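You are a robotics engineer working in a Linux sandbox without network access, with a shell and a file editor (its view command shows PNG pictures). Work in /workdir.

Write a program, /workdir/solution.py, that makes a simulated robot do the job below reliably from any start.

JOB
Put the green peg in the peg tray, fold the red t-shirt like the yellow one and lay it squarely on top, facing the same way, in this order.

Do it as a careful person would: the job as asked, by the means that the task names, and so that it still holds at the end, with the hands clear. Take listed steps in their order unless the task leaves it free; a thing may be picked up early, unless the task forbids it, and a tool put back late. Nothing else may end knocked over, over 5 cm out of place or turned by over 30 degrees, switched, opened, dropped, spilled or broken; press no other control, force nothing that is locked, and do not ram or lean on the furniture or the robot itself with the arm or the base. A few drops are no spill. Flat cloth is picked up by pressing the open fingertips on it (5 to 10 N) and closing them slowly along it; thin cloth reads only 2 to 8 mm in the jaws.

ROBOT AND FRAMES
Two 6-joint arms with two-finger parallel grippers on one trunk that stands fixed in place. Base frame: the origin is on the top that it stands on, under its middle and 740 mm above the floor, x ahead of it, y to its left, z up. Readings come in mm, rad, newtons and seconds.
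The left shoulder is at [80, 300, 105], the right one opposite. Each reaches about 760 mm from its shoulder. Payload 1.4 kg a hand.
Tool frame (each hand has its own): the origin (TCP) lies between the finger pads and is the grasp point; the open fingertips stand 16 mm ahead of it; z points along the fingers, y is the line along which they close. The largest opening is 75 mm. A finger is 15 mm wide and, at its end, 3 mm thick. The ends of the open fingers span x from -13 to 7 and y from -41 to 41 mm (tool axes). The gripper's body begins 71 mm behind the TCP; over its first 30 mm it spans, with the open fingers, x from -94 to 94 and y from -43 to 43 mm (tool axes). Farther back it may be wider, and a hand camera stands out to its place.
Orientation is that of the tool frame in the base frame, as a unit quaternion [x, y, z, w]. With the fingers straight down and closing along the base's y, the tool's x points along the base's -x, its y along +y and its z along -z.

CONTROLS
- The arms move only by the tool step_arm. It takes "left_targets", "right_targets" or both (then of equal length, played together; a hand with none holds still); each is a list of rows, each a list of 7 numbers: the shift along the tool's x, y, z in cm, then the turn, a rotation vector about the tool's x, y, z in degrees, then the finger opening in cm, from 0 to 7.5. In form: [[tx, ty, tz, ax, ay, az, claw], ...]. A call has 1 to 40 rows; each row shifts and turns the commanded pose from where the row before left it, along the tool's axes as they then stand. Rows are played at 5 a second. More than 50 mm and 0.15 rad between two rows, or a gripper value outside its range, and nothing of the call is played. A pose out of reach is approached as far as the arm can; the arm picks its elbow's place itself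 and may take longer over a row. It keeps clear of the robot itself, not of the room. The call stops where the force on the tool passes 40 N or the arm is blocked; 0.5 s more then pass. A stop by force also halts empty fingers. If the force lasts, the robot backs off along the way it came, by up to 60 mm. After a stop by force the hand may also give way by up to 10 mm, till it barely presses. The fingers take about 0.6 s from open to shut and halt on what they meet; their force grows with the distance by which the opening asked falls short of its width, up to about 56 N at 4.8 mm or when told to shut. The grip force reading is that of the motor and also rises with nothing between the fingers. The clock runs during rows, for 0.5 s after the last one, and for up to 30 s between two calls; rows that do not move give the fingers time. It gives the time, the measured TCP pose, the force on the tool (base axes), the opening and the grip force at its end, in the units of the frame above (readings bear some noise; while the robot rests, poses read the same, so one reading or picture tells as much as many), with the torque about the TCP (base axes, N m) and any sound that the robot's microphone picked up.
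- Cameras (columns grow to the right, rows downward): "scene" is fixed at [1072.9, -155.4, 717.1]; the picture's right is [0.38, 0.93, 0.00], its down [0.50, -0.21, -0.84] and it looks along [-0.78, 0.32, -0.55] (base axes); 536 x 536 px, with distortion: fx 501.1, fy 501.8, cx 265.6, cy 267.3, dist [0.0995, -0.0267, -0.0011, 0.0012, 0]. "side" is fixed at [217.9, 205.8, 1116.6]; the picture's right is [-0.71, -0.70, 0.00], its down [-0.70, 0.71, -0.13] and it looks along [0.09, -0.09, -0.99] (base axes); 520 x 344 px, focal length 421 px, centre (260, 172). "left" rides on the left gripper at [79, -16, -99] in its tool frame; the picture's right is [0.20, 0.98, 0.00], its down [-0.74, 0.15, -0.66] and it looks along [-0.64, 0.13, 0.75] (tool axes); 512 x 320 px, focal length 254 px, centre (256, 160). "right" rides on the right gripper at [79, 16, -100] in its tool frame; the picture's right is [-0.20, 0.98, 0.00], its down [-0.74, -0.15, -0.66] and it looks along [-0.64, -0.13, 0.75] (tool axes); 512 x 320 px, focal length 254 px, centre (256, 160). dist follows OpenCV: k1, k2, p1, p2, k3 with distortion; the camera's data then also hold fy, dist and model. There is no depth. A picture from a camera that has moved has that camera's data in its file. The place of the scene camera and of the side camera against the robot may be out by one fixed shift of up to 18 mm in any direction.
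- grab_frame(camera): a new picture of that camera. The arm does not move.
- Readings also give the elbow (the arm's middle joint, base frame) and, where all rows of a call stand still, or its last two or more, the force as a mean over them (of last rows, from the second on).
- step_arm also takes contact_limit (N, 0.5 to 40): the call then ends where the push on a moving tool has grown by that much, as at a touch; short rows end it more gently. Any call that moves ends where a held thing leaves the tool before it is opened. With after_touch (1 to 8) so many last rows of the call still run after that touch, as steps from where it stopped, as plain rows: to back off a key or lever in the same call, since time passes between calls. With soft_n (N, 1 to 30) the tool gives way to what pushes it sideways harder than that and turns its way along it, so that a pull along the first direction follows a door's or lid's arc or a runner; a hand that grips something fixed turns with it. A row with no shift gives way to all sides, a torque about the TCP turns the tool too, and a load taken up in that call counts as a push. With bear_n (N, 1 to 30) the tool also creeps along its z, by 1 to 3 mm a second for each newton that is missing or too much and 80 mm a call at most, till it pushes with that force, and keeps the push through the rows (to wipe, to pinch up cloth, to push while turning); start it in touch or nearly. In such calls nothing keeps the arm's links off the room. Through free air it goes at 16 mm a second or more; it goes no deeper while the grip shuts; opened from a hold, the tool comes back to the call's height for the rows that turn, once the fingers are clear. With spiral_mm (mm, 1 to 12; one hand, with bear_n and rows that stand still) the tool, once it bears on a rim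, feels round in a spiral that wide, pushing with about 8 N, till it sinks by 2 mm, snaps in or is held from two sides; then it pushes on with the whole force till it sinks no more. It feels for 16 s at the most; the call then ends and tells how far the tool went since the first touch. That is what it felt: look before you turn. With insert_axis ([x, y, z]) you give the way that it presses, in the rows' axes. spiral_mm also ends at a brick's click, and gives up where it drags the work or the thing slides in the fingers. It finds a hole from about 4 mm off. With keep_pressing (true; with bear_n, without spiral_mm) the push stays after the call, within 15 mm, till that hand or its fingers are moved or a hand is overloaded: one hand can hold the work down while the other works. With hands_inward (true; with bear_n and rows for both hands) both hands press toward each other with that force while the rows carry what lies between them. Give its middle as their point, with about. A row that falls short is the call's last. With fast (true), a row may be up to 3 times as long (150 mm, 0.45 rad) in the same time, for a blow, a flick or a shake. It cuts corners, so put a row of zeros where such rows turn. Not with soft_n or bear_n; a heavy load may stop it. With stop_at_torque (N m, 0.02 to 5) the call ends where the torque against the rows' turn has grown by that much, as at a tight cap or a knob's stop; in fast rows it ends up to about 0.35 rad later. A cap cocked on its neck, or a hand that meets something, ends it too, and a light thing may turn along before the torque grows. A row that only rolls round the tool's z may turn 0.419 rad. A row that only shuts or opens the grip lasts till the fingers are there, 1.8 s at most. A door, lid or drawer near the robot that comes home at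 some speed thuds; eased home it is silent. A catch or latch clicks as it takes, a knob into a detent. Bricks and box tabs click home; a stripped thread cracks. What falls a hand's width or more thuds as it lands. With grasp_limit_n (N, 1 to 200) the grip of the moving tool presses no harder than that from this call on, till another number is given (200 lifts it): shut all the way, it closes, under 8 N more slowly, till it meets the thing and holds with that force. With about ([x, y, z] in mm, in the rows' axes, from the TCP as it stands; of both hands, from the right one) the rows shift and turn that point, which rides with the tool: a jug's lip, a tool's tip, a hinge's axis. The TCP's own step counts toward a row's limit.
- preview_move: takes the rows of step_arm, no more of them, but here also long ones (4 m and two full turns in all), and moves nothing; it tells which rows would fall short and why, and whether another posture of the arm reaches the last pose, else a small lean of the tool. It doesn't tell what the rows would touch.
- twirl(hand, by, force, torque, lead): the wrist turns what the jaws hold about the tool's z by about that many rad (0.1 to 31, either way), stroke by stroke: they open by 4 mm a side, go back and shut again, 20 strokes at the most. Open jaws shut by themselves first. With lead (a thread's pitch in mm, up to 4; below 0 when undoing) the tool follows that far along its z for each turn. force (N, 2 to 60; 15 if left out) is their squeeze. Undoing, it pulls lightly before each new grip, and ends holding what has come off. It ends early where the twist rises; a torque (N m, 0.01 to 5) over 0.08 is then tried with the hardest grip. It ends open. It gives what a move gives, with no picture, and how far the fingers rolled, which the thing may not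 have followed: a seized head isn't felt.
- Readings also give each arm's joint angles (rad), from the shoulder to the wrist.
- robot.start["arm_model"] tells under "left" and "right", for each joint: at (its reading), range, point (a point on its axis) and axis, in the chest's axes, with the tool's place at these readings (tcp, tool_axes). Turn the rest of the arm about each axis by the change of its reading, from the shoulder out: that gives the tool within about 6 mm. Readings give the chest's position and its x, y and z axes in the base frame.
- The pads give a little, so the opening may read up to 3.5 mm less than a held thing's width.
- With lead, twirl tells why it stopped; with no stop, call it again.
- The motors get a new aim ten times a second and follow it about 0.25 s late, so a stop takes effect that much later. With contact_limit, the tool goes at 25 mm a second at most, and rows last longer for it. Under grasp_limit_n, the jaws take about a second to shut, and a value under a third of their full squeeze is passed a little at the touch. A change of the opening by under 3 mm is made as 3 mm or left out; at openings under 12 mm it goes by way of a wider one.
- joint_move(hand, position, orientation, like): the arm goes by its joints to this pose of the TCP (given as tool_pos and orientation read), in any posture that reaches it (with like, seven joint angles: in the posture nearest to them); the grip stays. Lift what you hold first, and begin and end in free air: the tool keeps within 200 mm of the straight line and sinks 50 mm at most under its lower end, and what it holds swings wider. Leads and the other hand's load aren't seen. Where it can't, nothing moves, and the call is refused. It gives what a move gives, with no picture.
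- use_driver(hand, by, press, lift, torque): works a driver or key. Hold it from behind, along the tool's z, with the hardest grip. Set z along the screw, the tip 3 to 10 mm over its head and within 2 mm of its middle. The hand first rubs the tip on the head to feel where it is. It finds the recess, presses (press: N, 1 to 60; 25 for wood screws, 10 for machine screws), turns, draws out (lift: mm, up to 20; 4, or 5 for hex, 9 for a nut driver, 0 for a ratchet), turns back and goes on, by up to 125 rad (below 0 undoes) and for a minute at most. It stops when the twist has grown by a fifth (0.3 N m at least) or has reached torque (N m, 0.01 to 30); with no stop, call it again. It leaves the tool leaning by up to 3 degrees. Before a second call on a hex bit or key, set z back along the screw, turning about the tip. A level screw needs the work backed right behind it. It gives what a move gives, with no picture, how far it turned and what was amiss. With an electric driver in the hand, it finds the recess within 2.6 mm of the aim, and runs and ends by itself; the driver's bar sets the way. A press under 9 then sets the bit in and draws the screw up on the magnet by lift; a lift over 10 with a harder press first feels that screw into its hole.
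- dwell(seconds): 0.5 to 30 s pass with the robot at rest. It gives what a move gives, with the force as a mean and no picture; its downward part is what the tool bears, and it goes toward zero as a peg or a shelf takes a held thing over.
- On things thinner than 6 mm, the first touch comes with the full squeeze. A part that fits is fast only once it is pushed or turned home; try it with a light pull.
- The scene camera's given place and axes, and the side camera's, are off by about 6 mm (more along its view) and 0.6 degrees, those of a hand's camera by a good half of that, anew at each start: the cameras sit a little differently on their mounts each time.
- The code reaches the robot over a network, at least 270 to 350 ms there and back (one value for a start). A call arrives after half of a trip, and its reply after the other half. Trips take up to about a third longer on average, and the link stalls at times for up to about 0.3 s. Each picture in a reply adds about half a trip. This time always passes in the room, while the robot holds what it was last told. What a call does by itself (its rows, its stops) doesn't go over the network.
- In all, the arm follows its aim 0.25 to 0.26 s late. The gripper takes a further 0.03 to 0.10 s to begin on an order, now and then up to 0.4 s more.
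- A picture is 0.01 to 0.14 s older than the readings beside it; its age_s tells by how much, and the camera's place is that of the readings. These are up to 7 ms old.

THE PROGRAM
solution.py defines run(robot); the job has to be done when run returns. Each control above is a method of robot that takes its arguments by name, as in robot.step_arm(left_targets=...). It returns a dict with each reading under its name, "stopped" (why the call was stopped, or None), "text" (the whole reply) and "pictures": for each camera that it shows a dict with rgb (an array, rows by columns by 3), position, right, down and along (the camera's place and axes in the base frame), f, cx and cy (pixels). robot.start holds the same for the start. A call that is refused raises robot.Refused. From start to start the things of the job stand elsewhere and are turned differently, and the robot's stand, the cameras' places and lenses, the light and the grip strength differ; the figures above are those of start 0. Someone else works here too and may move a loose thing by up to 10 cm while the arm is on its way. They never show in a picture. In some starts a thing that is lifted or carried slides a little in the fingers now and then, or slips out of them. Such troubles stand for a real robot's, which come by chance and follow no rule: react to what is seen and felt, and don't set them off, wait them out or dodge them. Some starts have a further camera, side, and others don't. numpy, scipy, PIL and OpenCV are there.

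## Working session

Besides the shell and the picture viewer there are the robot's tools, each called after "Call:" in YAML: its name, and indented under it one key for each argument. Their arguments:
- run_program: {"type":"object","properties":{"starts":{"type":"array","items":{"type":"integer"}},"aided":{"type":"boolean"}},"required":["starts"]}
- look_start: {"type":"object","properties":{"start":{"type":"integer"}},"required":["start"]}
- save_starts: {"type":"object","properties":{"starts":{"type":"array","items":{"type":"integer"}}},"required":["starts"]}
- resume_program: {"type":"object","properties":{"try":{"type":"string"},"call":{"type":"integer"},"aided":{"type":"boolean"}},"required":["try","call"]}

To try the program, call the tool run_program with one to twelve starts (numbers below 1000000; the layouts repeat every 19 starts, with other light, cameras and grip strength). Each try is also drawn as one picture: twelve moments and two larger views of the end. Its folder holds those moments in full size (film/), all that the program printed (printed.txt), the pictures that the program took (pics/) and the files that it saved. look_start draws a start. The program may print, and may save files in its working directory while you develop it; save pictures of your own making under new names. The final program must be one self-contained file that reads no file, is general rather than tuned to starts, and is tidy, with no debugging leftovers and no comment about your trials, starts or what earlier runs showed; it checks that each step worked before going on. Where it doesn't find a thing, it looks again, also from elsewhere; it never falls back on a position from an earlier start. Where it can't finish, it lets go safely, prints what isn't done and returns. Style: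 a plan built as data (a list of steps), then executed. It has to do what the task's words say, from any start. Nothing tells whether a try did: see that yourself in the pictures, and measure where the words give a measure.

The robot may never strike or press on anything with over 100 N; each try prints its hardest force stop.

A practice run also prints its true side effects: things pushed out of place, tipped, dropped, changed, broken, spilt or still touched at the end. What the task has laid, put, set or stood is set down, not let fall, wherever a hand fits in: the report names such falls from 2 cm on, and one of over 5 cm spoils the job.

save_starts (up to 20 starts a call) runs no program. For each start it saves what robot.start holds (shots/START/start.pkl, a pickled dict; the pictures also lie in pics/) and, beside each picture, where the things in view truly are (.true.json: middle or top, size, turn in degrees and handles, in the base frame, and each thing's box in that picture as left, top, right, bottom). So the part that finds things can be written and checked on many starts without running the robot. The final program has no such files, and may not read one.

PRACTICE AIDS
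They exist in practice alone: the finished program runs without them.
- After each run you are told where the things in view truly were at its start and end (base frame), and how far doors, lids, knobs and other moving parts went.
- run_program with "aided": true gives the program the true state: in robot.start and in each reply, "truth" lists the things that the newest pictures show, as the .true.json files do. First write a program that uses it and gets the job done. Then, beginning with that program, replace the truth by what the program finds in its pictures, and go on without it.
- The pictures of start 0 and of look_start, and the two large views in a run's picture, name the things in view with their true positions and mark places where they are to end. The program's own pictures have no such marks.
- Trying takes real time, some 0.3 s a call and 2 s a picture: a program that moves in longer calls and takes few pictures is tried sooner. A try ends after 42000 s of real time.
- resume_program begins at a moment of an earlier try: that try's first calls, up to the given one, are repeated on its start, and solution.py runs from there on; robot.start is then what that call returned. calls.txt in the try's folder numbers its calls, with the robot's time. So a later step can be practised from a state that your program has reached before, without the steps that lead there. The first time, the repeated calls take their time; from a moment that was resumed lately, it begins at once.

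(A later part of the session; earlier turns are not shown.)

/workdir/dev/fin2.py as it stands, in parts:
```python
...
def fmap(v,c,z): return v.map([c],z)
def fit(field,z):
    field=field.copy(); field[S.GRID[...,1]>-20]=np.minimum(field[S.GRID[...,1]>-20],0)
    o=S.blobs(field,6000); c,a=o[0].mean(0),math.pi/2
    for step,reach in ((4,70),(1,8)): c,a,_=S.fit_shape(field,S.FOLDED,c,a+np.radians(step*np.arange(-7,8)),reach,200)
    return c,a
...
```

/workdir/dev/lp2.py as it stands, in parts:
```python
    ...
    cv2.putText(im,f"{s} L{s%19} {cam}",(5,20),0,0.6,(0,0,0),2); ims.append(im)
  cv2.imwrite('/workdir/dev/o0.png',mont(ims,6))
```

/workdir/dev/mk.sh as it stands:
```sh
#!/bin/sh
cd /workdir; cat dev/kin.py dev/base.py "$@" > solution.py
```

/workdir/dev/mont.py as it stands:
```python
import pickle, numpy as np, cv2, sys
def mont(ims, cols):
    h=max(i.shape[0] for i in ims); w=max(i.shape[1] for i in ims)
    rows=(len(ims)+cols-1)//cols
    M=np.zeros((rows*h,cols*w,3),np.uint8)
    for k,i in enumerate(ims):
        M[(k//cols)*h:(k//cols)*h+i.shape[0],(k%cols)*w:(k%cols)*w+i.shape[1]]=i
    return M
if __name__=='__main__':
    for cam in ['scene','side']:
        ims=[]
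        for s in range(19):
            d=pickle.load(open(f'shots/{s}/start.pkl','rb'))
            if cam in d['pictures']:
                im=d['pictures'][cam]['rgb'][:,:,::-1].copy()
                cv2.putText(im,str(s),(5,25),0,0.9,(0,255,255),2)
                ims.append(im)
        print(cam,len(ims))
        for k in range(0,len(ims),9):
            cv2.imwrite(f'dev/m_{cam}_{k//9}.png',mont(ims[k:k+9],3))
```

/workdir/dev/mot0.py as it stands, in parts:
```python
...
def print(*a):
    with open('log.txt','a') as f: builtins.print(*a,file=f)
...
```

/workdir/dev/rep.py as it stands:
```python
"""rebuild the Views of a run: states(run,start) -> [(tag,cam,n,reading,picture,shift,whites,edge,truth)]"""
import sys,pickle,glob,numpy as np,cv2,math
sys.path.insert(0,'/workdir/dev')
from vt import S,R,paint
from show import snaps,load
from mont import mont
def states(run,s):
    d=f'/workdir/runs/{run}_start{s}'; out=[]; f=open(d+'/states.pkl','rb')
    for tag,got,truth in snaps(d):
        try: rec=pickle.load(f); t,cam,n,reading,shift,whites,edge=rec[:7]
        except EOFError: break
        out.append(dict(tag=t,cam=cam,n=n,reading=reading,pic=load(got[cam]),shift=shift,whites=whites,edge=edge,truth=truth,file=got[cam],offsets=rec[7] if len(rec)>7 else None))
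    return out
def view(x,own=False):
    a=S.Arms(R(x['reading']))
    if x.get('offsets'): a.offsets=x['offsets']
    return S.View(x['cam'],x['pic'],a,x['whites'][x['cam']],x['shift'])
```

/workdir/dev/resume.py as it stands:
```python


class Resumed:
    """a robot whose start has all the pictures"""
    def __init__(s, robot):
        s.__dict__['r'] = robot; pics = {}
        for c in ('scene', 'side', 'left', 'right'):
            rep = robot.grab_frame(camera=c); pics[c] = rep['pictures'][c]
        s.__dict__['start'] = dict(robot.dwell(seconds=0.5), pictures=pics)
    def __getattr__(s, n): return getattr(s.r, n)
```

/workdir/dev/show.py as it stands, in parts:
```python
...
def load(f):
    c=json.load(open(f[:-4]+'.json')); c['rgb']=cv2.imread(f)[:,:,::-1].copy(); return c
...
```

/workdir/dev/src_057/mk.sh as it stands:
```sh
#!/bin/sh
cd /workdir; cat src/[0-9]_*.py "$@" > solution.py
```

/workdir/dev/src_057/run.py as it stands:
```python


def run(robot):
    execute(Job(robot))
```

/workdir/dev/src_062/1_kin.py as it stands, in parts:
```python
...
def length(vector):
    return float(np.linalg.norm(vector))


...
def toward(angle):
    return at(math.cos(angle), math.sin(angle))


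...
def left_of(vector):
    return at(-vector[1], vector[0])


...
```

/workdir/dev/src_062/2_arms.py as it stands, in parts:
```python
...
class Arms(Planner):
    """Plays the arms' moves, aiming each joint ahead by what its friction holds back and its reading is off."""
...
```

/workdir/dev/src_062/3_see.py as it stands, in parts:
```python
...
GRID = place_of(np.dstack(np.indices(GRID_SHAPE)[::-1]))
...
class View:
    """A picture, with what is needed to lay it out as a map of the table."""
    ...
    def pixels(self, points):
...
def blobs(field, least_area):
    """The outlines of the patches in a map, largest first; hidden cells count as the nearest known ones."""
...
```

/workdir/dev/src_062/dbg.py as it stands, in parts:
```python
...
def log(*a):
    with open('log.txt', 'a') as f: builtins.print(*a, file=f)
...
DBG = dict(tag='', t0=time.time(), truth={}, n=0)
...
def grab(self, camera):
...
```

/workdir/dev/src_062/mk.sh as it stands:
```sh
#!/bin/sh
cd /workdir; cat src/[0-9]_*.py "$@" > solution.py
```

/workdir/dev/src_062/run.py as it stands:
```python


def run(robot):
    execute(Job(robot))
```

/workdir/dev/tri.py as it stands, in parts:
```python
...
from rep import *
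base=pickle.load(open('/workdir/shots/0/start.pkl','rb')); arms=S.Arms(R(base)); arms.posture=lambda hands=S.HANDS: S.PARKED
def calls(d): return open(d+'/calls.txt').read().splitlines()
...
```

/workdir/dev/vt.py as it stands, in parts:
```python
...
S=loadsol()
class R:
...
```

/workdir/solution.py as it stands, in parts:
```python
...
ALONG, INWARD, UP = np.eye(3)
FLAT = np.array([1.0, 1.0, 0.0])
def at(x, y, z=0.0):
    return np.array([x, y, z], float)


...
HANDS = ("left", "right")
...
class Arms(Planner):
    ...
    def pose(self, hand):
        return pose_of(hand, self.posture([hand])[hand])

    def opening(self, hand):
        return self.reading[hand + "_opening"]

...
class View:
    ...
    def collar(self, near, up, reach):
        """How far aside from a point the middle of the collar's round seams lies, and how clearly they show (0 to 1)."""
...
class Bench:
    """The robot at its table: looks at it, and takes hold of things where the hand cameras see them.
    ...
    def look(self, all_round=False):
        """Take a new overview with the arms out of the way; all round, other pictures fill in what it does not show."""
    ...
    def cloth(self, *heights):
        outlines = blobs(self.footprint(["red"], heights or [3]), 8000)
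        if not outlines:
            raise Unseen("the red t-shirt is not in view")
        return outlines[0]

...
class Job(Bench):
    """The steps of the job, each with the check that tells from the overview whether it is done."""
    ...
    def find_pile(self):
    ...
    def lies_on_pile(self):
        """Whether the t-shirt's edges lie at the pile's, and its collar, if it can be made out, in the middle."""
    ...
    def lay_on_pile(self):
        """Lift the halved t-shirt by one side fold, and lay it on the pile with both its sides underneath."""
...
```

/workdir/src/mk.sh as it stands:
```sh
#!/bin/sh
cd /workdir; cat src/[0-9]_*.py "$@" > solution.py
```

View /workdir/dev/f.png

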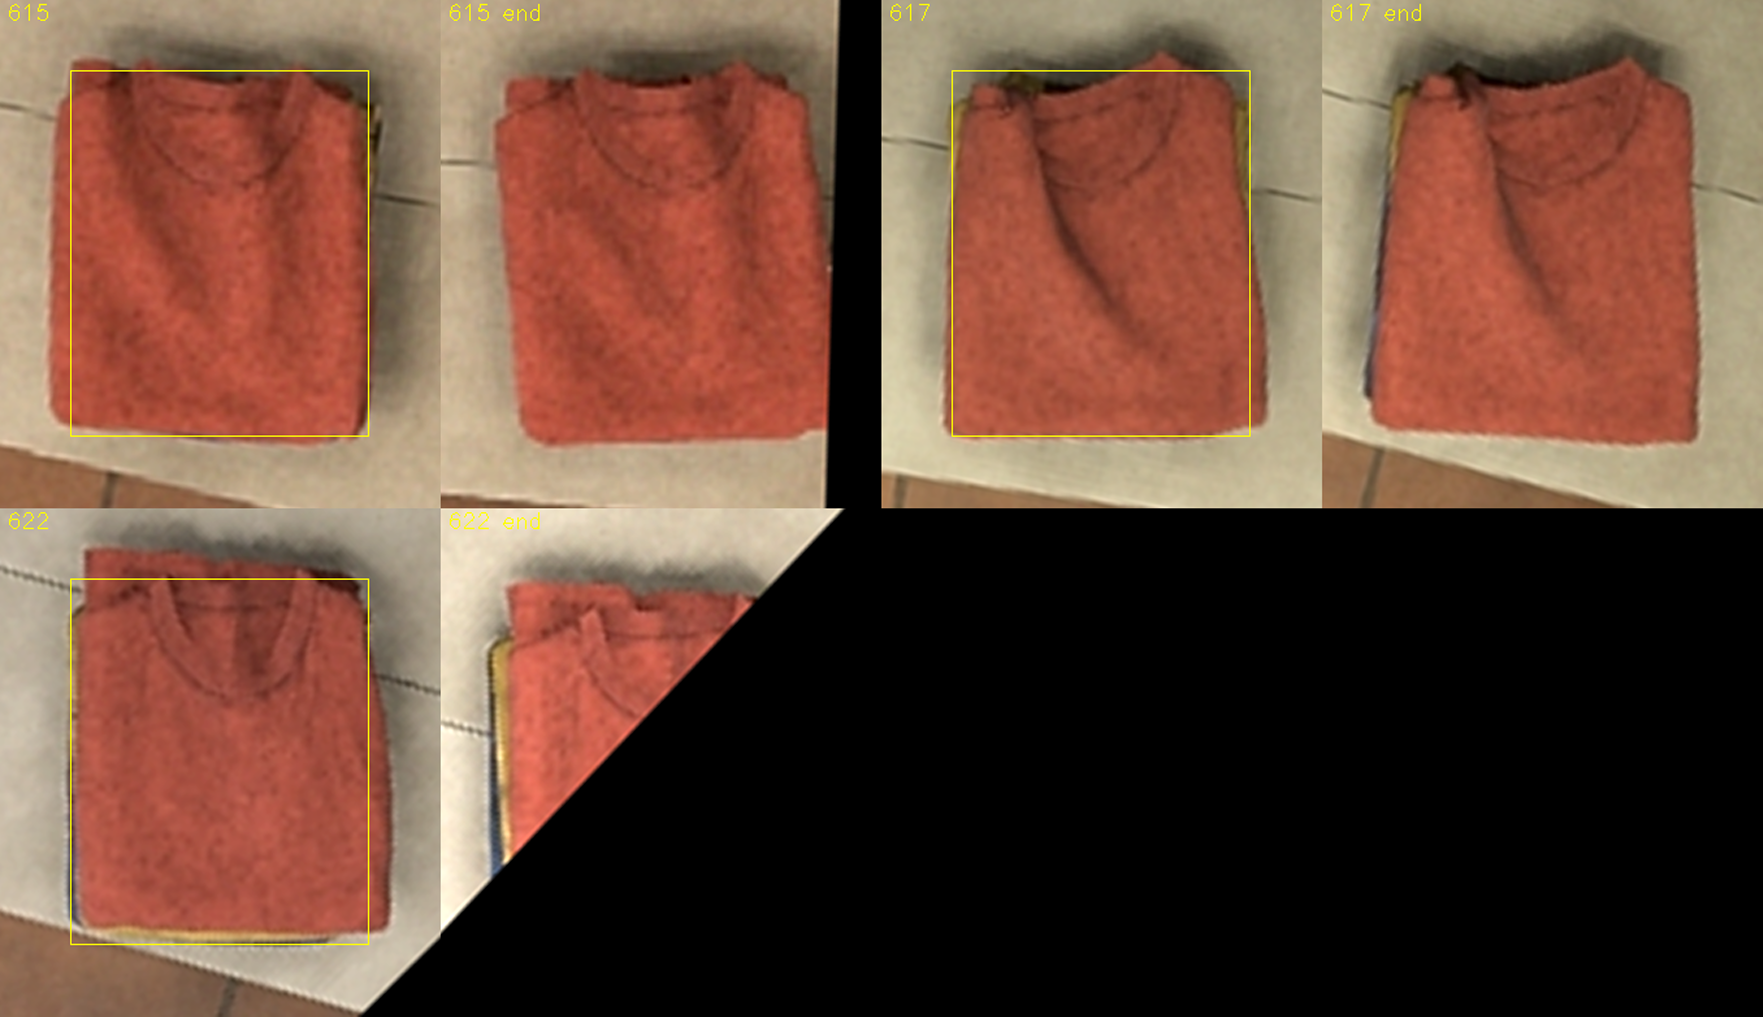

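```bash
cd /workdir; cat src/2_arms.py | sed -n 1,196p; grep -n "def collar" -A32 src/3_see.py
```

```text
# ------------------------------------------------------------------------------------ motion

FRICTION = np.radians([0.45, 0.8, 0.9, 2.2, 2.0, 1.3])
SAG = np.radians([0, 0.3, -0.2, 0.6, 0, 0])
STIFFNESS = 1000.0 * np.array([80, 80, 80, 10, 10, 10])
FULL_STEP, FULL_TURN, MOST_ROWS, WATCHED_ROWS = 46.0, 0.14, 40, 14
CLEAR_HEIGHT, DEEPEST_AIM, HOLDING = 115.0, 60.0, 0.7

# A stretch of motion: postures to pass, the finger opening at its end, and the longest step of a row.
Leg = namedtuple("Leg", "postures opening step rows", defaults=(FULL_STEP, 1))


class Setback(Exception):
    """A step did not go as planned; the scene has to be looked at again."""


class Unseen(Setback):
    """A thing does not show in the pictures; it has to be looked for from other places."""


class Stuck(Setback):
    """Another go at the step would not help."""


def pressing(posture, force):
    """The aim at which the soft joints make the fingertips bear straight down with force, or less at a long reach."""
    aims = {}
    for hand, joints in posture.items():
        heights = chain(hand, joints + np.vstack([np.zeros(6), 1e-4 * np.eye(6)]))[0][:, 2]
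        levers = (heights[1:] - heights[0]) / 1e-4
        give = levers / STIFFNESS
        aims[hand] = joints - give * min(force, DEEPEST_AIM / (give @ levers))
    return aims


def paced(aims, leg):
    """Poses along the joint aims, for each hand, spaced evenly and no farther apart than the leg allows."""
    knots = np.arange(len(aims))
    fine = np.linspace(0, knots[-1], 16 * knots[-1] + 1)

    def between(hand, places):
        joints = np.array([aim[hand] for aim in aims])
        return chain(hand, np.stack([np.interp(places, knots, column) for column in joints.T], 1))[:2]

    effort = np.full(len(fine) - 1, 1e-6)
    for hand in aims[0]:
        tips, axes = between(hand, fine)
        turns = np.arccos(np.clip((np.einsum("nij,nij->n", axes[1:], axes[:-1]) - 1) / 2, -1, 1))
        shifts = np.linalg.norm(np.diff(tips, axis=0), axis=1)
        effort = np.maximum(effort, np.maximum(shifts / leg.step, turns / (FULL_TURN * max(1, leg.step / FULL_STEP))))
    total = np.concatenate([[0], np.cumsum(effort)])
    marks = np.linspace(0, total[-1], max(math.ceil(total[-1]), leg.rows) + 1)[1:]
    return {hand: list(zip(*between(hand, np.interp(marks, total, fine)))) for hand in aims[0]}


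def rejoining(pose, step):
    """Two steps that lead from a pose to one of a path."""
    turn = Rotation.from_matrix(pose[1].T @ step[1]).as_rotvec()
    return [(pose[0] + part * (step[0] - pose[0]), pose[1] @ Rotation.from_rotvec(part * turn).as_matrix(), step[2])
            for part in (1 / 3, 2 / 3)]


class Arms(Planner):
    """Plays the arms' moves, aiming each joint ahead by what its friction holds back and its reading is off."""

    def __init__(self, robot):
        super().__init__()
        self.robot, self.reading, self.astray = robot, robot.start, set()
        self.aim = {hand: self.read_pose(hand) for hand in HANDS}
        self.claw = {hand: min(75.0, self.opening(hand)) for hand in HANDS}
        self.lead = {hand: np.array([FRICTION - SAG, -FRICTION - SAG]) for hand in HANDS}

    def read_pose(self, hand):
        axes = TO_TABLE @ Rotation.from_quat(self.reading[hand + "_orientation"]).as_matrix()
        return TO_TABLE @ self.reading[hand + "_tool_pos"] + axes @ TIP, axes

    def pose(self, hand):
        return pose_of(hand, self.posture([hand])[hand])

    def opening(self, hand):
        return self.reading[hand + "_opening"]

    def posture(self, hands=HANDS):
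        return {hand: joints_for(hand, *self.read_pose(hand)) + self.offsets[hand] for hand in hands}

    def true_up(self, hand, twist):
        """Put it down to the wrist's joints that the hand truly stands turned by twist, a rotation vector."""
        axes = chain(hand, self.posture([hand])[hand] + np.vstack([np.zeros(6), 1e-4 * np.eye(6)[3:]]))[1]
        spins = Rotation.from_matrix(axes[1:] @ axes[0].T).as_rotvec() / 1e-4
        change = np.concatenate([np.zeros(3), np.linalg.solve(spins.T, twist)])
        self.offsets[hand] += change
        self.lead[hand] -= change

    def through(self, posture, stations, idle=None):
        """The postures that meet each station's goals in turn, from posture on, and their mean strain."""
        if idle is None:
            idle = self.posture([hand for hand in HANDS if hand not in posture])
        postures, total = [], 0.0
        for goals in stations:
            posture, cost = self.solve(goals, posture, idle)
            postures.append(posture)
            total += cost
        return postures, total / len(stations)

    def shifted(self, posture, shift):
        """The posture with the fingertips moved by shift (one for all, or one a hand) in the same attitude."""
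        goals = {}
        for hand, joints in posture.items():
            tip, axes = pose_of(hand, joints)
            goals[hand] = Goal(tip + (shift[hand] if isinstance(shift, dict) else shift),
                               [(CLOSING, axes[:, 1], at(8, 8, 30)), (FINGERS, axes[:, 2], 4.0)])
        return self.through(posture, [goals])[0][0]

    def raised(self, posture, height=CLEAR_HEIGHT):
        return self.shifted(posture, {hand: UP * max(0.0, height - pose_of(hand, joints)[0][2])
                                      for hand, joints in posture.items()})

    def travel(self, posture, opening):
        """Go to posture from above, over everything on the table."""
        way = [self.raised(self.posture(posture)), self.raised(posture), self.shifted(posture, 12 * UP)]
        self.move([Leg(way[:1], None), Leg(way[1:], opening), Leg([posture], opening, 12)], learn=True)

    def at_work(self):
        """The posture of the arms that are not parked."""
        return {hand: joints for hand, joints in self.posture().items() if np.abs(joints - PARKED[hand]).max() > 0.15}

    def park(self):
        if self.at_work():
            self.move([Leg([self.raised(self.posture()), PARKED], None)])

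    def move(self, legs, learn=False, **options):
        """Play the legs.  With learn, they end in free air: note how far the joints trail their aims there.

        After a call that broke off, that tells where the aim has got to instead.
        """
        hands = list(legs[0].postures[0])
        posture = self.posture(hands)
        aims = [{hand: joints_for(hand, *self.aim[hand]) for hand in hands}]
        lead = {hand: aims[0][hand] - posture[hand] for hand in hands}
        run_up = {hand: np.zeros(6) for hand in hands}
        claw, paths = dict(self.claw), {hand: [] for hand in hands}
        for leg in legs:
            aims = aims[-1:]
            for following in leg.postures:
                for hand in hands:
                    change = following[hand] - posture[hand]
                    run_up[hand] = change + np.where(change * run_up[hand] >= 0, run_up[hand], 0)
                    lead[hand] = np.select([change > 0.002, change < -0.002], self.lead[hand], lead[hand])
                posture = following
                aims.append({hand: np.clip(posture[hand] + lead[hand], LOW + 0.01, HIGH - 0.01) for hand in hands})
            for hand, poses in paced(aims, leg).items():
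                openings = np.linspace(claw[hand], claw[hand] if leg.opening is None else leg.opening, len(poses) + 1)
                paths[hand] += [(*pose, opening) for pose, opening in zip(poses, openings[1:])]
                claw[hand] = openings[-1]
        self.play(paths, fast=any(leg.step > FULL_STEP for leg in legs), **options)
        for hand, joints in self.posture(hands if learn else []).items():
            if hand in self.astray:
                self.aim[hand], self.astray = pose_of(hand, joints + lead[hand]), self.astray - {hand}
                continue
            for known, moved in zip(self.lead[hand], (run_up[hand] > 0.03, run_up[hand] < -0.03)):
                known[moved] += 0.6 * np.clip(aims[-1][hand] - joints - known, -FRICTION, FRICTION)[moved]

    def rows(self, hand, path):
        rows = []
        for tip, axes, opening in path:
            last_tip, last_axes = self.aim[hand]
            shift = last_axes.T @ (tip - axes @ TIP - last_tip) + TIP
            turn = Rotation.from_matrix(last_axes.T @ axes).as_rotvec(degrees=True)
            rows.append([*(shift / 10).tolist(), *turn.tolist(), float(opening) / 10])
            self.aim[hand], self.claw[hand] = (tip, axes), opening
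        return rows

    def play(self, paths, most=MOST_ROWS, **options):
        """Play each hand's poses in calls of at most so many rows; a thing that only shifts in the fingers does not end them."""
        while any(paths.values()):
            count = max(map(len, paths.values()))
            done = math.ceil(count / math.ceil(count / most))
            rows = {hand + "_targets": self.rows(hand, path[:done]) for hand, path in paths.items()}
            try:
                self.reading = self.robot.step_arm(**rows, **options)
            except self.robot.Refused as refusal:
                self.reading = dict(self.robot.dwell(seconds=0.5), stopped=str(refusal))
            stopped = self.reading["stopped"]
            if stopped or "out of reach" in self.reading["text"]:
                halted = set(HANDS if stopped else paths)
                self.aim.update({hand: self.read_pose(hand) for hand in halted})
                shifted = re.search(r"row (\d+).*left the tool", stopped or "")
                if not shifted or min(map(self.opening, paths)) < HOLDING:
                    self.astray |= halted
                    raise Setback(stopped or "a pose was out of reach")
                done = int(shifted[1]) - 1
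            paths = {hand: path[done:] for hand, path in paths.items()}
            if stopped:
                paths = {hand: rejoining(self.aim[hand], path[0]) + path for hand, path in paths.items()}
131:    def collar(self, near, up, reach):
132-        """How far aside from a point the middle of the collar's round seams lies, and how clearly they show (0 to 1)."""
133-        angles, steps, depths = np.linspace(-1.3, 1.3, 60), np.arange(-reach, reach + 1, CELL), np.arange(-14, 15, CELL)
134-        arc = np.outer(-np.cos(angles), up) + np.outer(np.sin(angles), left_of(up))
135-        centres = (near + depths[:, None, None] * up + steps[:, None] * left_of(up)).reshape(-1, 3)
136-        distance = length(near - self.position)
137-        light = cv2.GaussianBlur(self.tones[..., 2], (0, 0), 0.7 * self.picture["f"] / distance)
138-        red = np.float32(self.clear * (self.tones[..., 0] - self.white[0] > HUES["red"][2]))
139-
140-        def ring(image, radius):
141-            values = cv2.remap(image, self.pixels(centres[:, None] + radius * arc), None, cv2.INTER_LINEAR)
142-            return ndimage.uniform_filter1d(values, 5, axis=1)
143-
144-        def seam(radius):
145-            flanks = np.array([[ring(light, radius + give + side) - ring(light, radius + give) for give in (-2, 0, 2)]
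146-                               for side in (-5, 5)])
147-            darker = (flanks.min(0) - 0.3 * np.ptp(flanks, axis=0)).max(0)
148-            return (np.clip(darker / 0.05, -0.3, 1) * ring(red, radius + 6)).mean(1)
149-
150-        scores = 0.6 * seam(COLLAR) + 0.4 * seam(NECKLINE) if distance < 500 else seam(COLLAR)
151-        scores = ndimage.gaussian_filter(scores.reshape(len(depths), -1), 0.7).ravel()
152-        best = (scores - 0.1 * ((centres - near) ** 2).sum(1) / reach ** 2).argmax()
153-        return left_of(up) * ((centres[best] - near) @ left_of(up)), float(scores[best])
154-
155-    def front_edge(self):
156-        """How far inward the table's front edge lies: where the bare top ends."""
157-        tones, known = self.sample(0)
158-        a, b, light = np.moveaxis(tones - self.white, -1, 0)
159-        bare = known * np.where((np.hypot(a, b) < 0.1) & (light > -0.45), 1.0, -1.0)
160-        rise = np.cumsum(bare[:, np.abs(GRID[0, :, 0] - 300) < 450].sum(1))
161-        sharpness = rise[20:] - 2 * rise[10:-10] + rise[:-20]
162-        return GRID[10 + sharpness[:GRID_SHAPE[0] // 3].argmax(), 0, 1] + CELL / 2
163-
```

```bash
cd /workdir; cat > dev/r54.py <<'EOF'
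VARIANT = 0
def run(robot):
    robot = Resumed(robot); job = Job(robot); DBG['tag'] = 'lay_on_pile'
    job.look(); job.find_pile(); job.pile_moved = True; job.spreads = 1
    o = job.cloth(8); x0 = np.percentile(o[:, 0], 3)
    near = at(x0 + 211, job.edge + 122, 8)
    aside, clarity = job.views[0].collar(near, ALONG, 60)
    job.middle = at(x0 + 100, (near + aside)[1])
    log('middle', job.middle, clarity)
    def shot(s, r, *a, **k):
        if job.taken:
            job.grab('scene'); job.grab('side')
            log('TRIAL', [((s.arms.pose(h)[0] - job.pile.centre * FLAT).round().astype(int).tolist(), s.arms.opening(h)) for h in HANDS])
    lead = Bench.lead
    def split(self, route):
        if len(route) == 1 and len(route[0].postures) == 5 and route[0].step == 28 and VARIANT == 0:
            for part in (route[0].postures[:2], route[0].postures[2:3], route[0].postures[3:]):
                lead(self, [route[0]._replace(postures=part)]); shot(self, None)
        else:
            lead(self, route); shot(self, None)
    Bench.lead = split
    job.lay_on_pile()
    job.look(); log('lies', job.lies_on_pile())
EOF
cat dev/resume.py dev/r54.py > dev/_r.py; src/mk.sh src/dbg.py dev/_r.py; python3 -c "import ast;ast.parse(open('solution.py').read())"
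```

```text
(no output)
```

Call:
resume_program:
  try: "063_start617"
  call: 91
  aided: true

```text
start 617: the program ran to its end; ended at 275 s after 45 calls; force stops 0; side effects: wj pile was pushed out of place; picture: runs/064_start617/film.png
truly, at the start (base frame, mm): green peg middle [317.0, -69.0, 8.0], turned -4.0 degrees; peg tray top [485.0, 485.0, 5.0], turned 32.0 degrees; red t-shirt middle [353.0, 203.0, 26.0], its own corners (two of the hem, then the upper outer ends) [[342.0, 218.0, 1.0], [336.0, 152.0, 1.0], [334.0, 110.0, 5.0], [341.0, 301.0, 1.0]], the middle of its top edge [287.0, 109.0, 1.0], 24% lying open; peg tray middle [485.0, 485.0, 15.0], turned 32.0 degrees; blue peg middle [477.0, 506.0, 13.0], turned 35.0 degrees; folded yellow t-shirt middle [676.0, 366.0, 31.0], turned 45.0 degrees; folded blue t-shirt middle [675.0, 363.0, 10.0], turned 43.0 degrees
truly, at the end (base frame, mm): green peg middle [491.0, 468.0, 13.0], turned 34.0 degrees; peg tray top [486.0, 484.0, 5.0], turned 32.0 degrees; red t-shirt middle [465.0, 156.0, 54.0], its own corners (two of the hem, then the upper outer ends) [[371.0, 209.0, 43.0], [404.0, 220.0, 44.0], [444.0, 129.0, 59.0], [457.0, 206.0, 43.0]], the middle of its top edge [381.0, 220.0, 48.0], 27% lying open; blue peg middle [478.0, 505.0, 13.0], turned 36.0 degrees; peg tray middle [486.0, 484.0, 15.0], turned 32.0 degrees
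```

```bash
cd /workdir; grep -v "^     \|hinge" runs/064_start617/log.txt | cut -c1-220 | tail -60; ls runs/064_start617/pics | grep png | tr '\n' ' '
```

```text
[200.5s real 1294] lay_on_pile rows 31  
   wrist left [ 4.9 -0.7  2.3]
   wrist right [1.3 0.2 2.1]
[208.5s real 1310] lay_on_pile rows 29  
   truth [[296, -89, 2], [308, -391, -15], [225, -397, -102], [205, -61, 1]] neck [312, -251, 8] open 0.47 top 33.0
   blind side -1.08
   blind scene -1.066
   truth [[296, -89, 2], [308, -391, -15], [225, -397, -102], [205, -61, 1]] neck [312, -251, 8] open 0.47 top 33.0
   pile [ 446. -224.   39.] 98 true [([441, -222, 31], 98.0), ([438, -221, 10], 95.0)]
   collar [ 315. -261.    8.] -> (array([-0., 10.,  0.]), 0.7599183917045593)
middle [ 204. -251.    0.] 0.7599183917045593
   collar [ 318.7 -250.9    8. ] -> (array([-0.,  0.,  0.]), 0.7412447333335876)
   STANCE lay_on_pile right [ 126.1 -341.1    4. ] tilt 30 off 0 slant -0.0
   STANCE lay_on_pile left [ 259.1 -340.9    4. ] tilt 28 off 13 slant 0.7
[216.4s real 1327] lay_on_pile rows 25  
[220.3s real 1339] lay_on_pile rows 15  
[227.3s real 1361] lay_on_pile rows 25  
   there {'left': array([-24. ,  14. ,   1.8]), 'right': array([0. , 0. , 2.3])}
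[234.6s real 1377] lay_on_pile rows 30  
   miss right [ 126.1 -341.1    4. ] -> [ 2. 16.  0.]
   miss left [ 259.1 -340.9    4. ] -> [-22.1  22.8   0. ]
   collar [ 296.6 -228.1    8. ] -> (array([  0., -10.,  -0.]), 0.5224729180335999)
   pinch {'right': (array([ 126.1, -341.1,    4. ]), 90), 'left': (array([ 259.1, -340.9,    4. ]), -90)} misses {'left': array([-22.1,  12.8,   0. ]), 'right': array([ 2., 11.,  0.])}
[238.3s real 1386] lay_on_pile rows 7  
[239.7s real 1391] lay_on_pile rows 3  
[242.9s real 1444] lay_on_pile rows 11  
   pinched [4.5, 5.2] deeper [0, 0]
[246.2s real 1508] lay_on_pile rows 12  
   truth [[325, -250, 10], [327, -265, 198], [252, -296, 116], [226, -153, 5]] neck [337, -234, 182] open 0.16 top 267.0
TRIAL [([-175, -20, 257], 4.0), ([-284, -36, 257], 3.8)]
[252.9s real 1628] lay_on_pile rows 18  
   truth [[501, -128, 112], [518, -124, 305], [563, -212, 243], [493, -209, 55]] neck [475, -115, 284] open 0.1 top 375.0
TRIAL [([33, 71, 364], 4.0), ([69, -58, 356], 3.1)]
[257.2s real 1757] lay_on_pile rows 11  
   truth [[408, -114, 45], [300, -124, 150], [335, -212, 72], [467, -180, 48]] neck [279, -112, 140] open 0.22 top 223.0
TRIAL [([-167, 72, 209], 3.8), ([-141, -63, 216], 3.0)]
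[260.5s real 1865] lay_on_pile rows 6  
   truth [[407, -115, 46], [407, -118, 84], [380, -218, 50], [466, -179, 49]] neck [371, -107, 81] open 0.19 top 157.0
TRIAL [([-53, 78, 145], 3.8), ([-30, -55, 145], 3.0)]
[263.1s real 1925] lay_on_pile rows 2  
   truth [[407, -115, 43], [423, -123, 44], [380, -218, 50], [467, -178, 46]] neck [387, -108, 54] open 0.22 top 107.0
TRIAL [([-32, 72, 94], 3.8), ([-6, -60, 97], 3.0)]
[265.8s real 1984] lay_on_pile rows 4  
   truth [[410, -115, 43], [441, -129, 43], [406, -223, 60], [469, -177, 42]] neck [424, -113, 49] open 0.24 top 84.0
TRIAL [([34, 75, 66], 3.8), ([61, -54, 68], 3.0)]
   RELEASE {'left': [66.0, 53.0, 64.0], 'right': [53.0, -61.0, 65.0]} [3.8, 3.0]
[269.6s real 2068] lay_on_pile rows 8  
[274.8s real 2080] lay_on_pile rows 22  
   truth [[410, -115, 43], [441, -130, 44], [405, -223, 59], [469, -177, 43]] neck [425, -114, 48] open 0.27 top 83.0
   collar [ 430.3 -112.    64. ] -> (array([-2. , -0.3,  0. ]), 0.3777402639389038)
lies True
116_scene.png 117_side.png 118_left.png 119_right.png 123_left.png 124_right.png 126_side.png 127_scene.png 128_side.png 131_left.png 133_right.png 137_right.png 138_left.png 143_scene.png 144_side.png 147_scene.png 148_side.png 150_scene.png 151_side.png 153_scene.png 154_side.png 156_scene.png 157_side.png 159_scene.png 160_side.png 163_side.png 
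```

```bash
cd /workdir; python3 - <<'EOF'
import sys; sys.path.insert(0,'dev')
from rep import *
import pickle
base=pickle.load(open('/workdir/shots/0/start.pkl','rb')); arms=S.Arms(R(base)); arms.posture=lambda hands=S.HANDS: S.PARKED
d='runs/064_start617/pics/'
ims=[]
for n in ('143_scene','147_scene','150_scene','153_scene','156_scene','159_scene','144_side','148_side','151_side','154_side','157_side','163_side'):
    cam=n.split('_')[1]; v=S.View(cam,load(d+n+'.png'),arms)
    c=S.at(240 if n<'145' else 430,-210,170 if n<'149' else 90); p=v.pixels(c[None,None])[0,0]
    r=(0.24 if n<'149' else 0.18)*1000*v.picture['f']/S.length(c-v.position)
    M=np.float32([[230/r,0,230-p[0]*230/r],[0,230/r,230-p[1]*230/r]])
    im=cv2.warpAffine(v.picture['rgb'][:,:,::-1].copy(),M,(460,460),flags=cv2.INTER_CUBIC)
    im=np.uint8(np.clip(im*(225/np.percentile(im,92)),0,255)); cv2.putText(im,n,(5,22),0,0.7,(255,0,0),2); ims.append(im)
cv2.imwrite('dev/o0.png',mont(ims,4))
EOF
```

```text
(no output)
```

View /workdir/dev/o0.png

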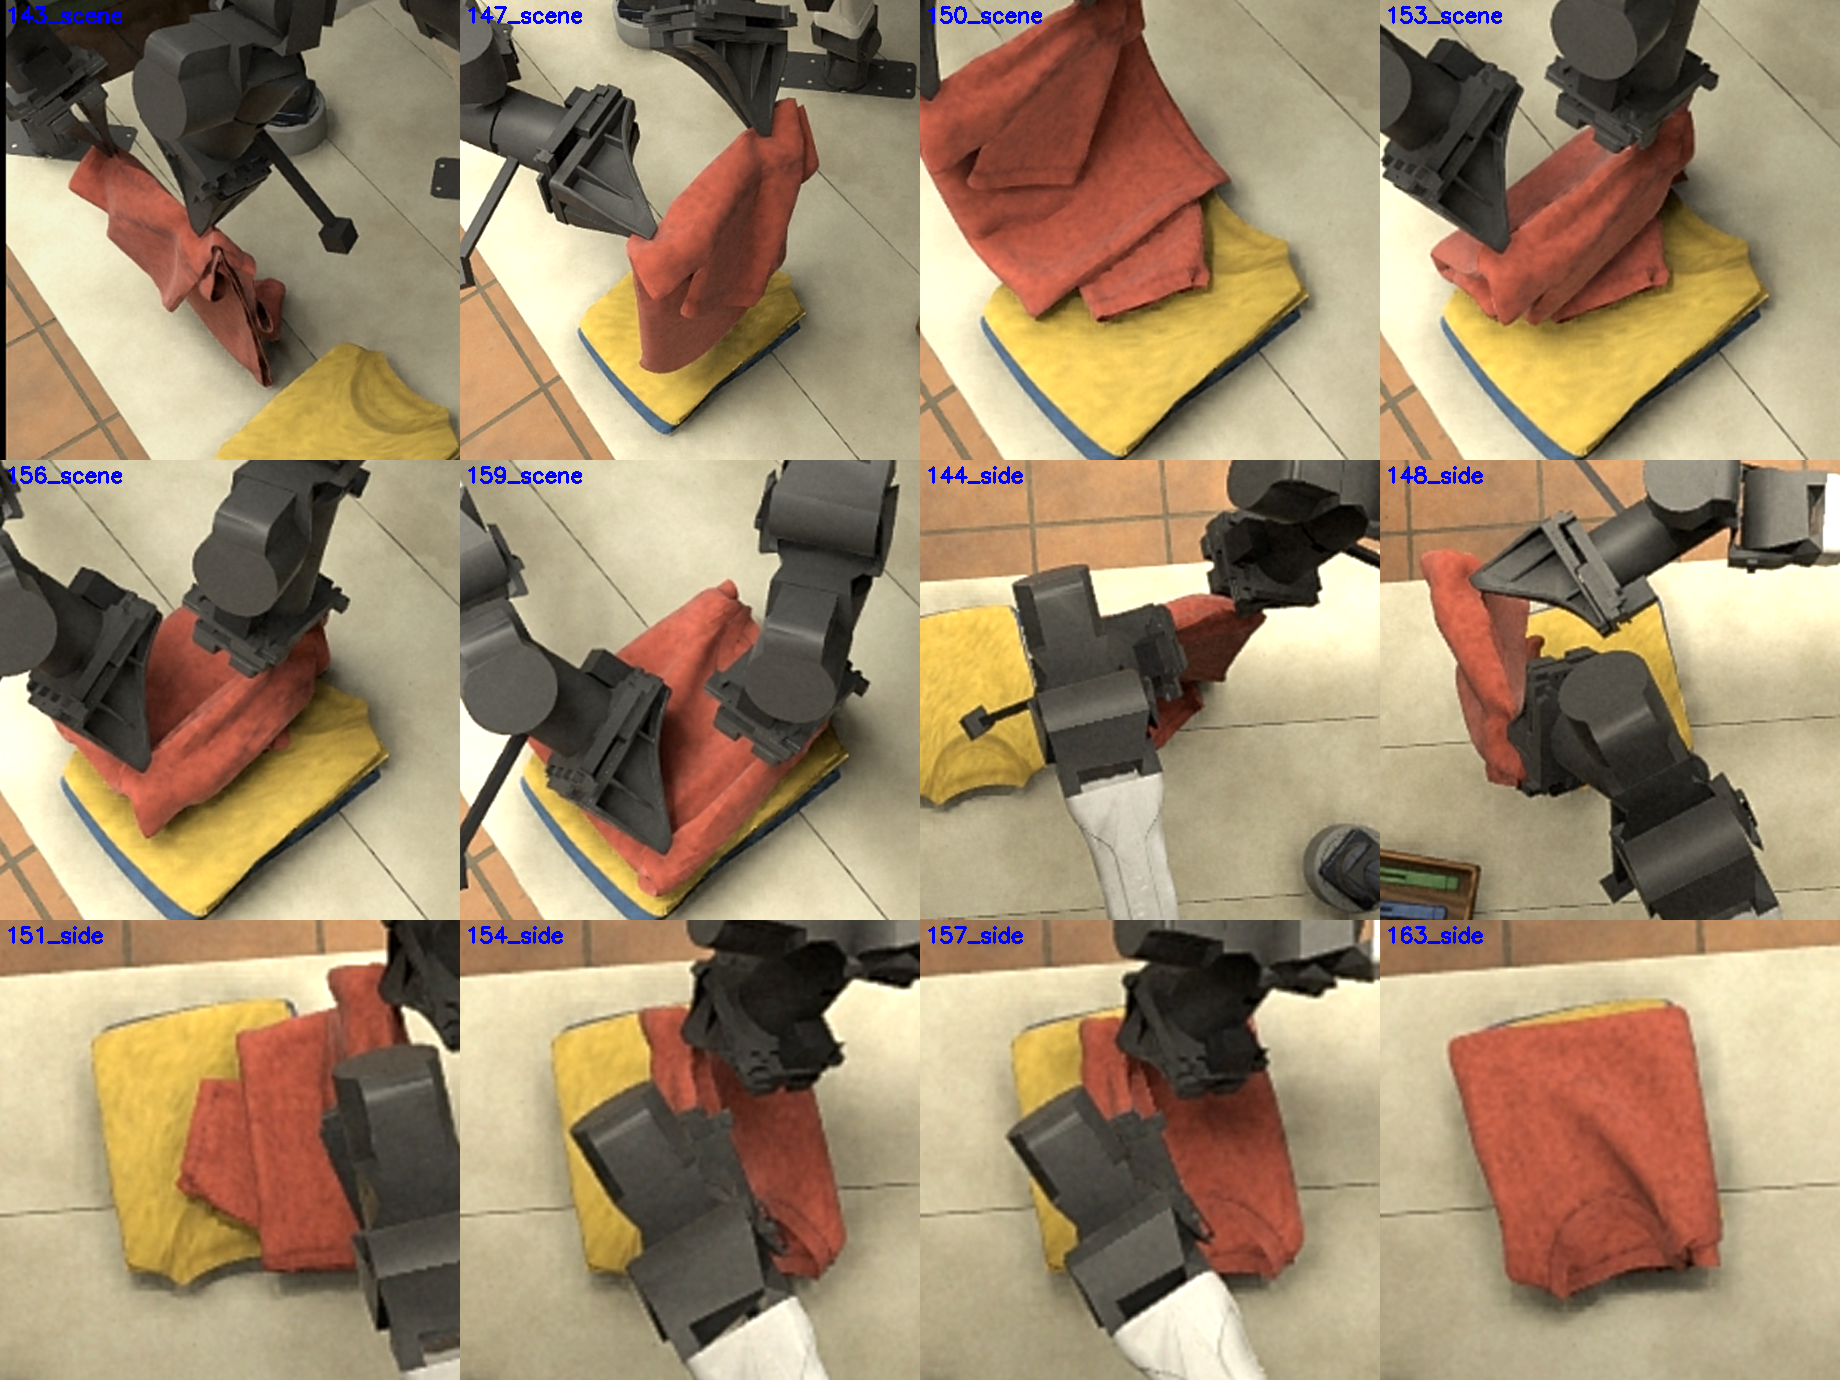

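```bash
cd /workdir; cat > dev/slant.py <<'EOF'
"""python3 dev/slant.py RUN...: side edges of the laid packet at its fold end and collar end"""
import sys; runs=sys.argv[1:]; sys.argv=['x','none']
src=open('/workdir/dev/fin2.py').read().split("for d in sorted")[0]; exec(src)
rows=[]
for run in runs:
  for d in sorted(glob.glob(f'/workdir/runs/{run}_start*'),key=lambda d:int(d.split('start')[1])):
    s=d.split('start')[1]
    if s in ('588','576','580','583'): continue
    fs=sorted(glob.glob(d+'/pics/*.png')); cam=fs[-1].split('_')[-1][:-4]
    hand=max(i for i,f in enumerate(fs) if f.endswith('right.png'))
    V=lambda f:S.View(cam,load(f),arms)
    pre=V([f for f in fs[:hand] if f.endswith(cam+'.png')][-1]); after=[f for f in fs[hand:] if f.endswith(cam+'.png')]; lay=V(after[-1] if os.environ.get('LAST') else after[0])
    c,a=fit(fmap(pre,'yellow',39),39); up=S.toward(a); rt=-S.left_of(up)
    o=S.blobs(fmap(lay,'red',52)*(S.GRID[...,1]<0),8000)[0]; x,y=(o-c)@rt,(o-c)@up
    f=lambda sg,y0:np.median(sg*x[(sg*x>50)&(abs(y-y0)<10)])-88
    g=lambda sg,x0:np.median(sg*y[(sg*y>60)&(abs(x-x0)<10)])-108
    r=[f(-1,-75),f(-1,0),f(-1,70),f(1,-75),f(1,0),f(1,70),g(-1,-55),g(-1,55)]; rows.append(r)
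    print(s,'L fold/mid/collar %+3.0f %+3.0f %+3.0f  R %+3.0f %+3.0f %+3.0f  B left/right %+3.0f %+3.0f'%tuple(r),'widths %3.0f %3.0f'%(176+r[0]+r[3],176+r[2]+r[5]),'yaw',round(math.degrees(a)))
print('mean',np.nanmean(rows,0).round(1),'sd',np.nanstd(rows,0).round(1))
EOF
python3 dev/slant.py 057 062 063; head -12 runs/064_start617/log.txt | cut -c1-200; grep -h "top" runs/03[35]_start*/log.txt 2>/dev/null | tail -3; for d in runs/033_start* runs/035_start*; do grep -A12 RELEASE $d/log.txt 2>/dev/null | grep -m1 "top" | sed "s/.*top/$(basename $d) top/"; done
```

```text
587 L fold/mid/collar  -1  +0  +0  R  +8  +8  +2  B left/right  +3  +1 widths 183 178 yaw 93
589 L fold/mid/collar  -1  +6  +2  R +11  +8  +2  B left/right  -2  +2 widths 187 180 yaw 92
590 L fold/mid/collar  +6  +8  +6  R  +4  +6  +0  B left/right  -9  -3 widths 186 182 yaw 87
591 L fold/mid/collar  +5  +2  -4  R  +1  +6  +3  B left/right  +1  +9 widths 182 175 yaw 95
592 L fold/mid/collar  +9  +6  +4  R  -5  +6 +10  B left/right  +2  +2 widths 179 191 yaw 95
593 L fold/mid/collar  +0 -10 -18  R  +2 +10 +19  B left/right  -3 +11 widths 178 178 yaw 93
594 L fold/mid/collar  +1  +4  +3  R  +3  +4  -5  B left/right  +6  +7 widths 180 174 yaw 91
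595 L fold/mid/collar  +4  +3  +0  R  +1 +12 +15  B left/right +10  +7 widths 181 191 yaw 98
596 L fold/mid/collar +17 +16 +14  R  -7  -1  -4  B left/right  -2  +3 widths 186 186 yaw 103
597 L fold/mid/collar  -1  -4 -10  R +17 +16 +12  B left/right  -7  +3 widths 192 178 yaw 96
598 L fold/mid/collar  -6  -2  -8  R  -0  +3  -1  B left/right  +3  +2 widths 170 167 yaw 94
599 L fold/mid/collar -14  +7 +13  R  +6  +1  -3  B left/right +13  +7 widths 169 186 yaw 82
600 L fold/mid/collar  +7 +10  +9  R  -6  -0  -1  B left/right  -3 -10 widths 177 184 yaw 98
601 L fold/mid/collar  -8  -5  +3  R +11 +12  +1  B left/right  -2  -2 widths 179 180 yaw 94
602 L fold/mid/collar  +3  +2  -4  R  +5  +6  -1  B left/right  +7  +5 widths 184 171 yaw 89
603 L fold/mid/collar +19 +18 +14  R -10  -6  -2  B left/right +17 +17 widths 185 188 yaw 95
604 L fold/mid/collar  -7  -4  -9  R +15 +18  +4  B left/right  -1  -1 widths 184 171 yaw 94
605 L fold/mid/collar +24 +20 +16  R -16  -4  +3  B left/right  -2 +11 widths 184 195 yaw 90
606 L fold/mid/collar +11  +8  +5  R  +3  +2  -2  B left/right  -4  -2 widths 190 179 yaw 88
607 L fold/mid/collar  -1  -8 -13  R +18 +10  +9  B left/right  +1  +5 widths 193 172 yaw 91
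608 L fold/mid/collar +10 +12 +10  R  -3  +0  +0  B left/right  -2  +4 widths 184 186 yaw 92
609 L fold/mid/collar  -0  +0  +1  R  +7  +8  +3  B left/right  +6  +2 widths 182 180 yaw 94
610 L fold/mid/collar  +2  +2  +3  R +13 +10  -2  B left/right  -5 -12 widths 191 177 yaw 102
611 L fold/mid/collar  +1  +1  -5  R +13 +17 +13  B left/right +12  +4 widths 191 184 yaw 98
612 L fold/mid/collar +17 +14  +8  R -11  -0  +5  B left/right  +5  +8 widths 182 189 yaw 87
613 L fold/mid/collar +15 +12  +7  R  +2  +8 +10  B left/right  +5  -1 widths 193 192 yaw 91
614 L fold/mid/collar -11  -1  -2  R +15 +15 +11  B left/right +17  +8 widths 180 185 yaw 102
615 L fold/mid/collar +12 +12  +9  R  +0  +1  -6  B left/right  -4  +4 widths 188 179 yaw 103
616 L fold/mid/collar  +3  +2  +0  R  +0  +3  -4  B left/right +11  +7 widths 179 172 yaw 93
617 L fold/mid/collar  +3  +2  -7  R  +8  +1 -12  B left/right  +1  +0 widths 187 158 yaw 98
618 L fold/mid/collar  +0  +0  -6  R +11 +14  +9  B left/right  -2  +2 widths 187 179 yaw 90
619 L fold/mid/collar  +5  +6  +6  R  +0  +4  +5  B left/right  -4  +3 widths 182 187 yaw 103
620 L fold/mid/collar  +6  +8  +6  R  +4  +4  +6  B left/right +15 +13 widths 186 188 yaw 93
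621 L fold/mid/collar +11 +10  +5  R  -8  -1  -5  B left/right  +7  +9 widths 179 176 yaw 89
622 L fold/mid/collar  -4  -1  -5  R +11 +12  -0  B left/right -12  -6 widths 182 171 yaw 106
mean [3.9 4.5 1.6 3.5 6.2 2.7 2.3 3.4] sd [8.4 7.  7.9 8.3 6.  6.6 7.3 6. ]
[200.5s real 1294] lay_on_pile rows 31  
     left at [ 326.3 -403.8   99.8] err [-2.1  6.6 -0.4] jerr [-0.1 -2.4  4.  -1.2 -1.  -0.8] tilt 43 open 75.0 F [-3.6  6.  -1. ]
     right at [  48.  -529.7  126. ] err [ 4.  -5.8  4. ] jerr [ 0.8 -1.4  0.9 -2.5 -1.6 -0.1] tilt 8 open 74.8 F [ 3.4 -1.5  2.1]
   wrist left [ 4.9 -0.7  2.3]
   wrist right [1.3 0.2 2.1]
[208.5s real 1310] lay_on_pile rows 29  
     left at [483.2 309.1 239.5] err [5.7 2.7 6.5] jerr [ 0.7 -0.5  0.3 -2.2 -1.5  0.8] tilt 48 open 75.0 F [2.4 0.  4.3]
     right at [-130.2 -538.3  250.7] err [ 5.2 -1.2  5.1] jerr [-0.3 -0.9  0.4 -1.3  2.4 -1.7] tilt 47 open 74.8 F [3.3 0.1 5. ]
   truth [[296, -89, 2], [308, -391, -15], [225, -397, -102], [205, -61, 1]] neck [312, -251, 8] open 0.47 top 33.0
   blind side -1.08
   blind scene -1.066
   truth [[296, -89, 2], [308, -391, -15], [225, -397, -102], [205, -61, 1]] neck [312, -251, 8] open 0.47 top 33.0
   truth [[279, -101, 1], [286, -321, -58], [218, -350, -113], [211, -33, 1]] neck [301, -212, 7] open 0.44 top 42.0
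   truth [[371, -49, 31], [423, -95, 43], [394, -156, 58], [474, -170, 43]] neck [437, -79, 51] open 0.28 top 77.0
   truth [[681, -50, 31], [746, -76, 43], [738, -143, 58], [818, -129, 43]] neck [753, -56, 51] open 0.28 top 78.0
033_start421 top 80.0
033_start422 top 87.0
033_start423 top 77.0
033_start424 top 77.0
033_start426 top 77.0
033_start429 top 83.0
033_start431 top 76.0
033_start432 top 81.0
033_start433 top 77.0
033_start434 top 78.0
033_start435 top 75.0
035_start532 top 83.0
035_start533 top 81.0
035_start534 top 81.0
035_start535 top 79.0
035_start536 top 85.0
035_start537 top 77.0
035_start539 top 70.0
035_start540 top 74.0
035_start541 top 77.0
035_start542 top 76.0
035_start543 top 77.0
```

```bash
cd /workdir; src/mk.sh src/run.py; cmp solution.py dev/solution_062.py && echo same
```

```text
same
```

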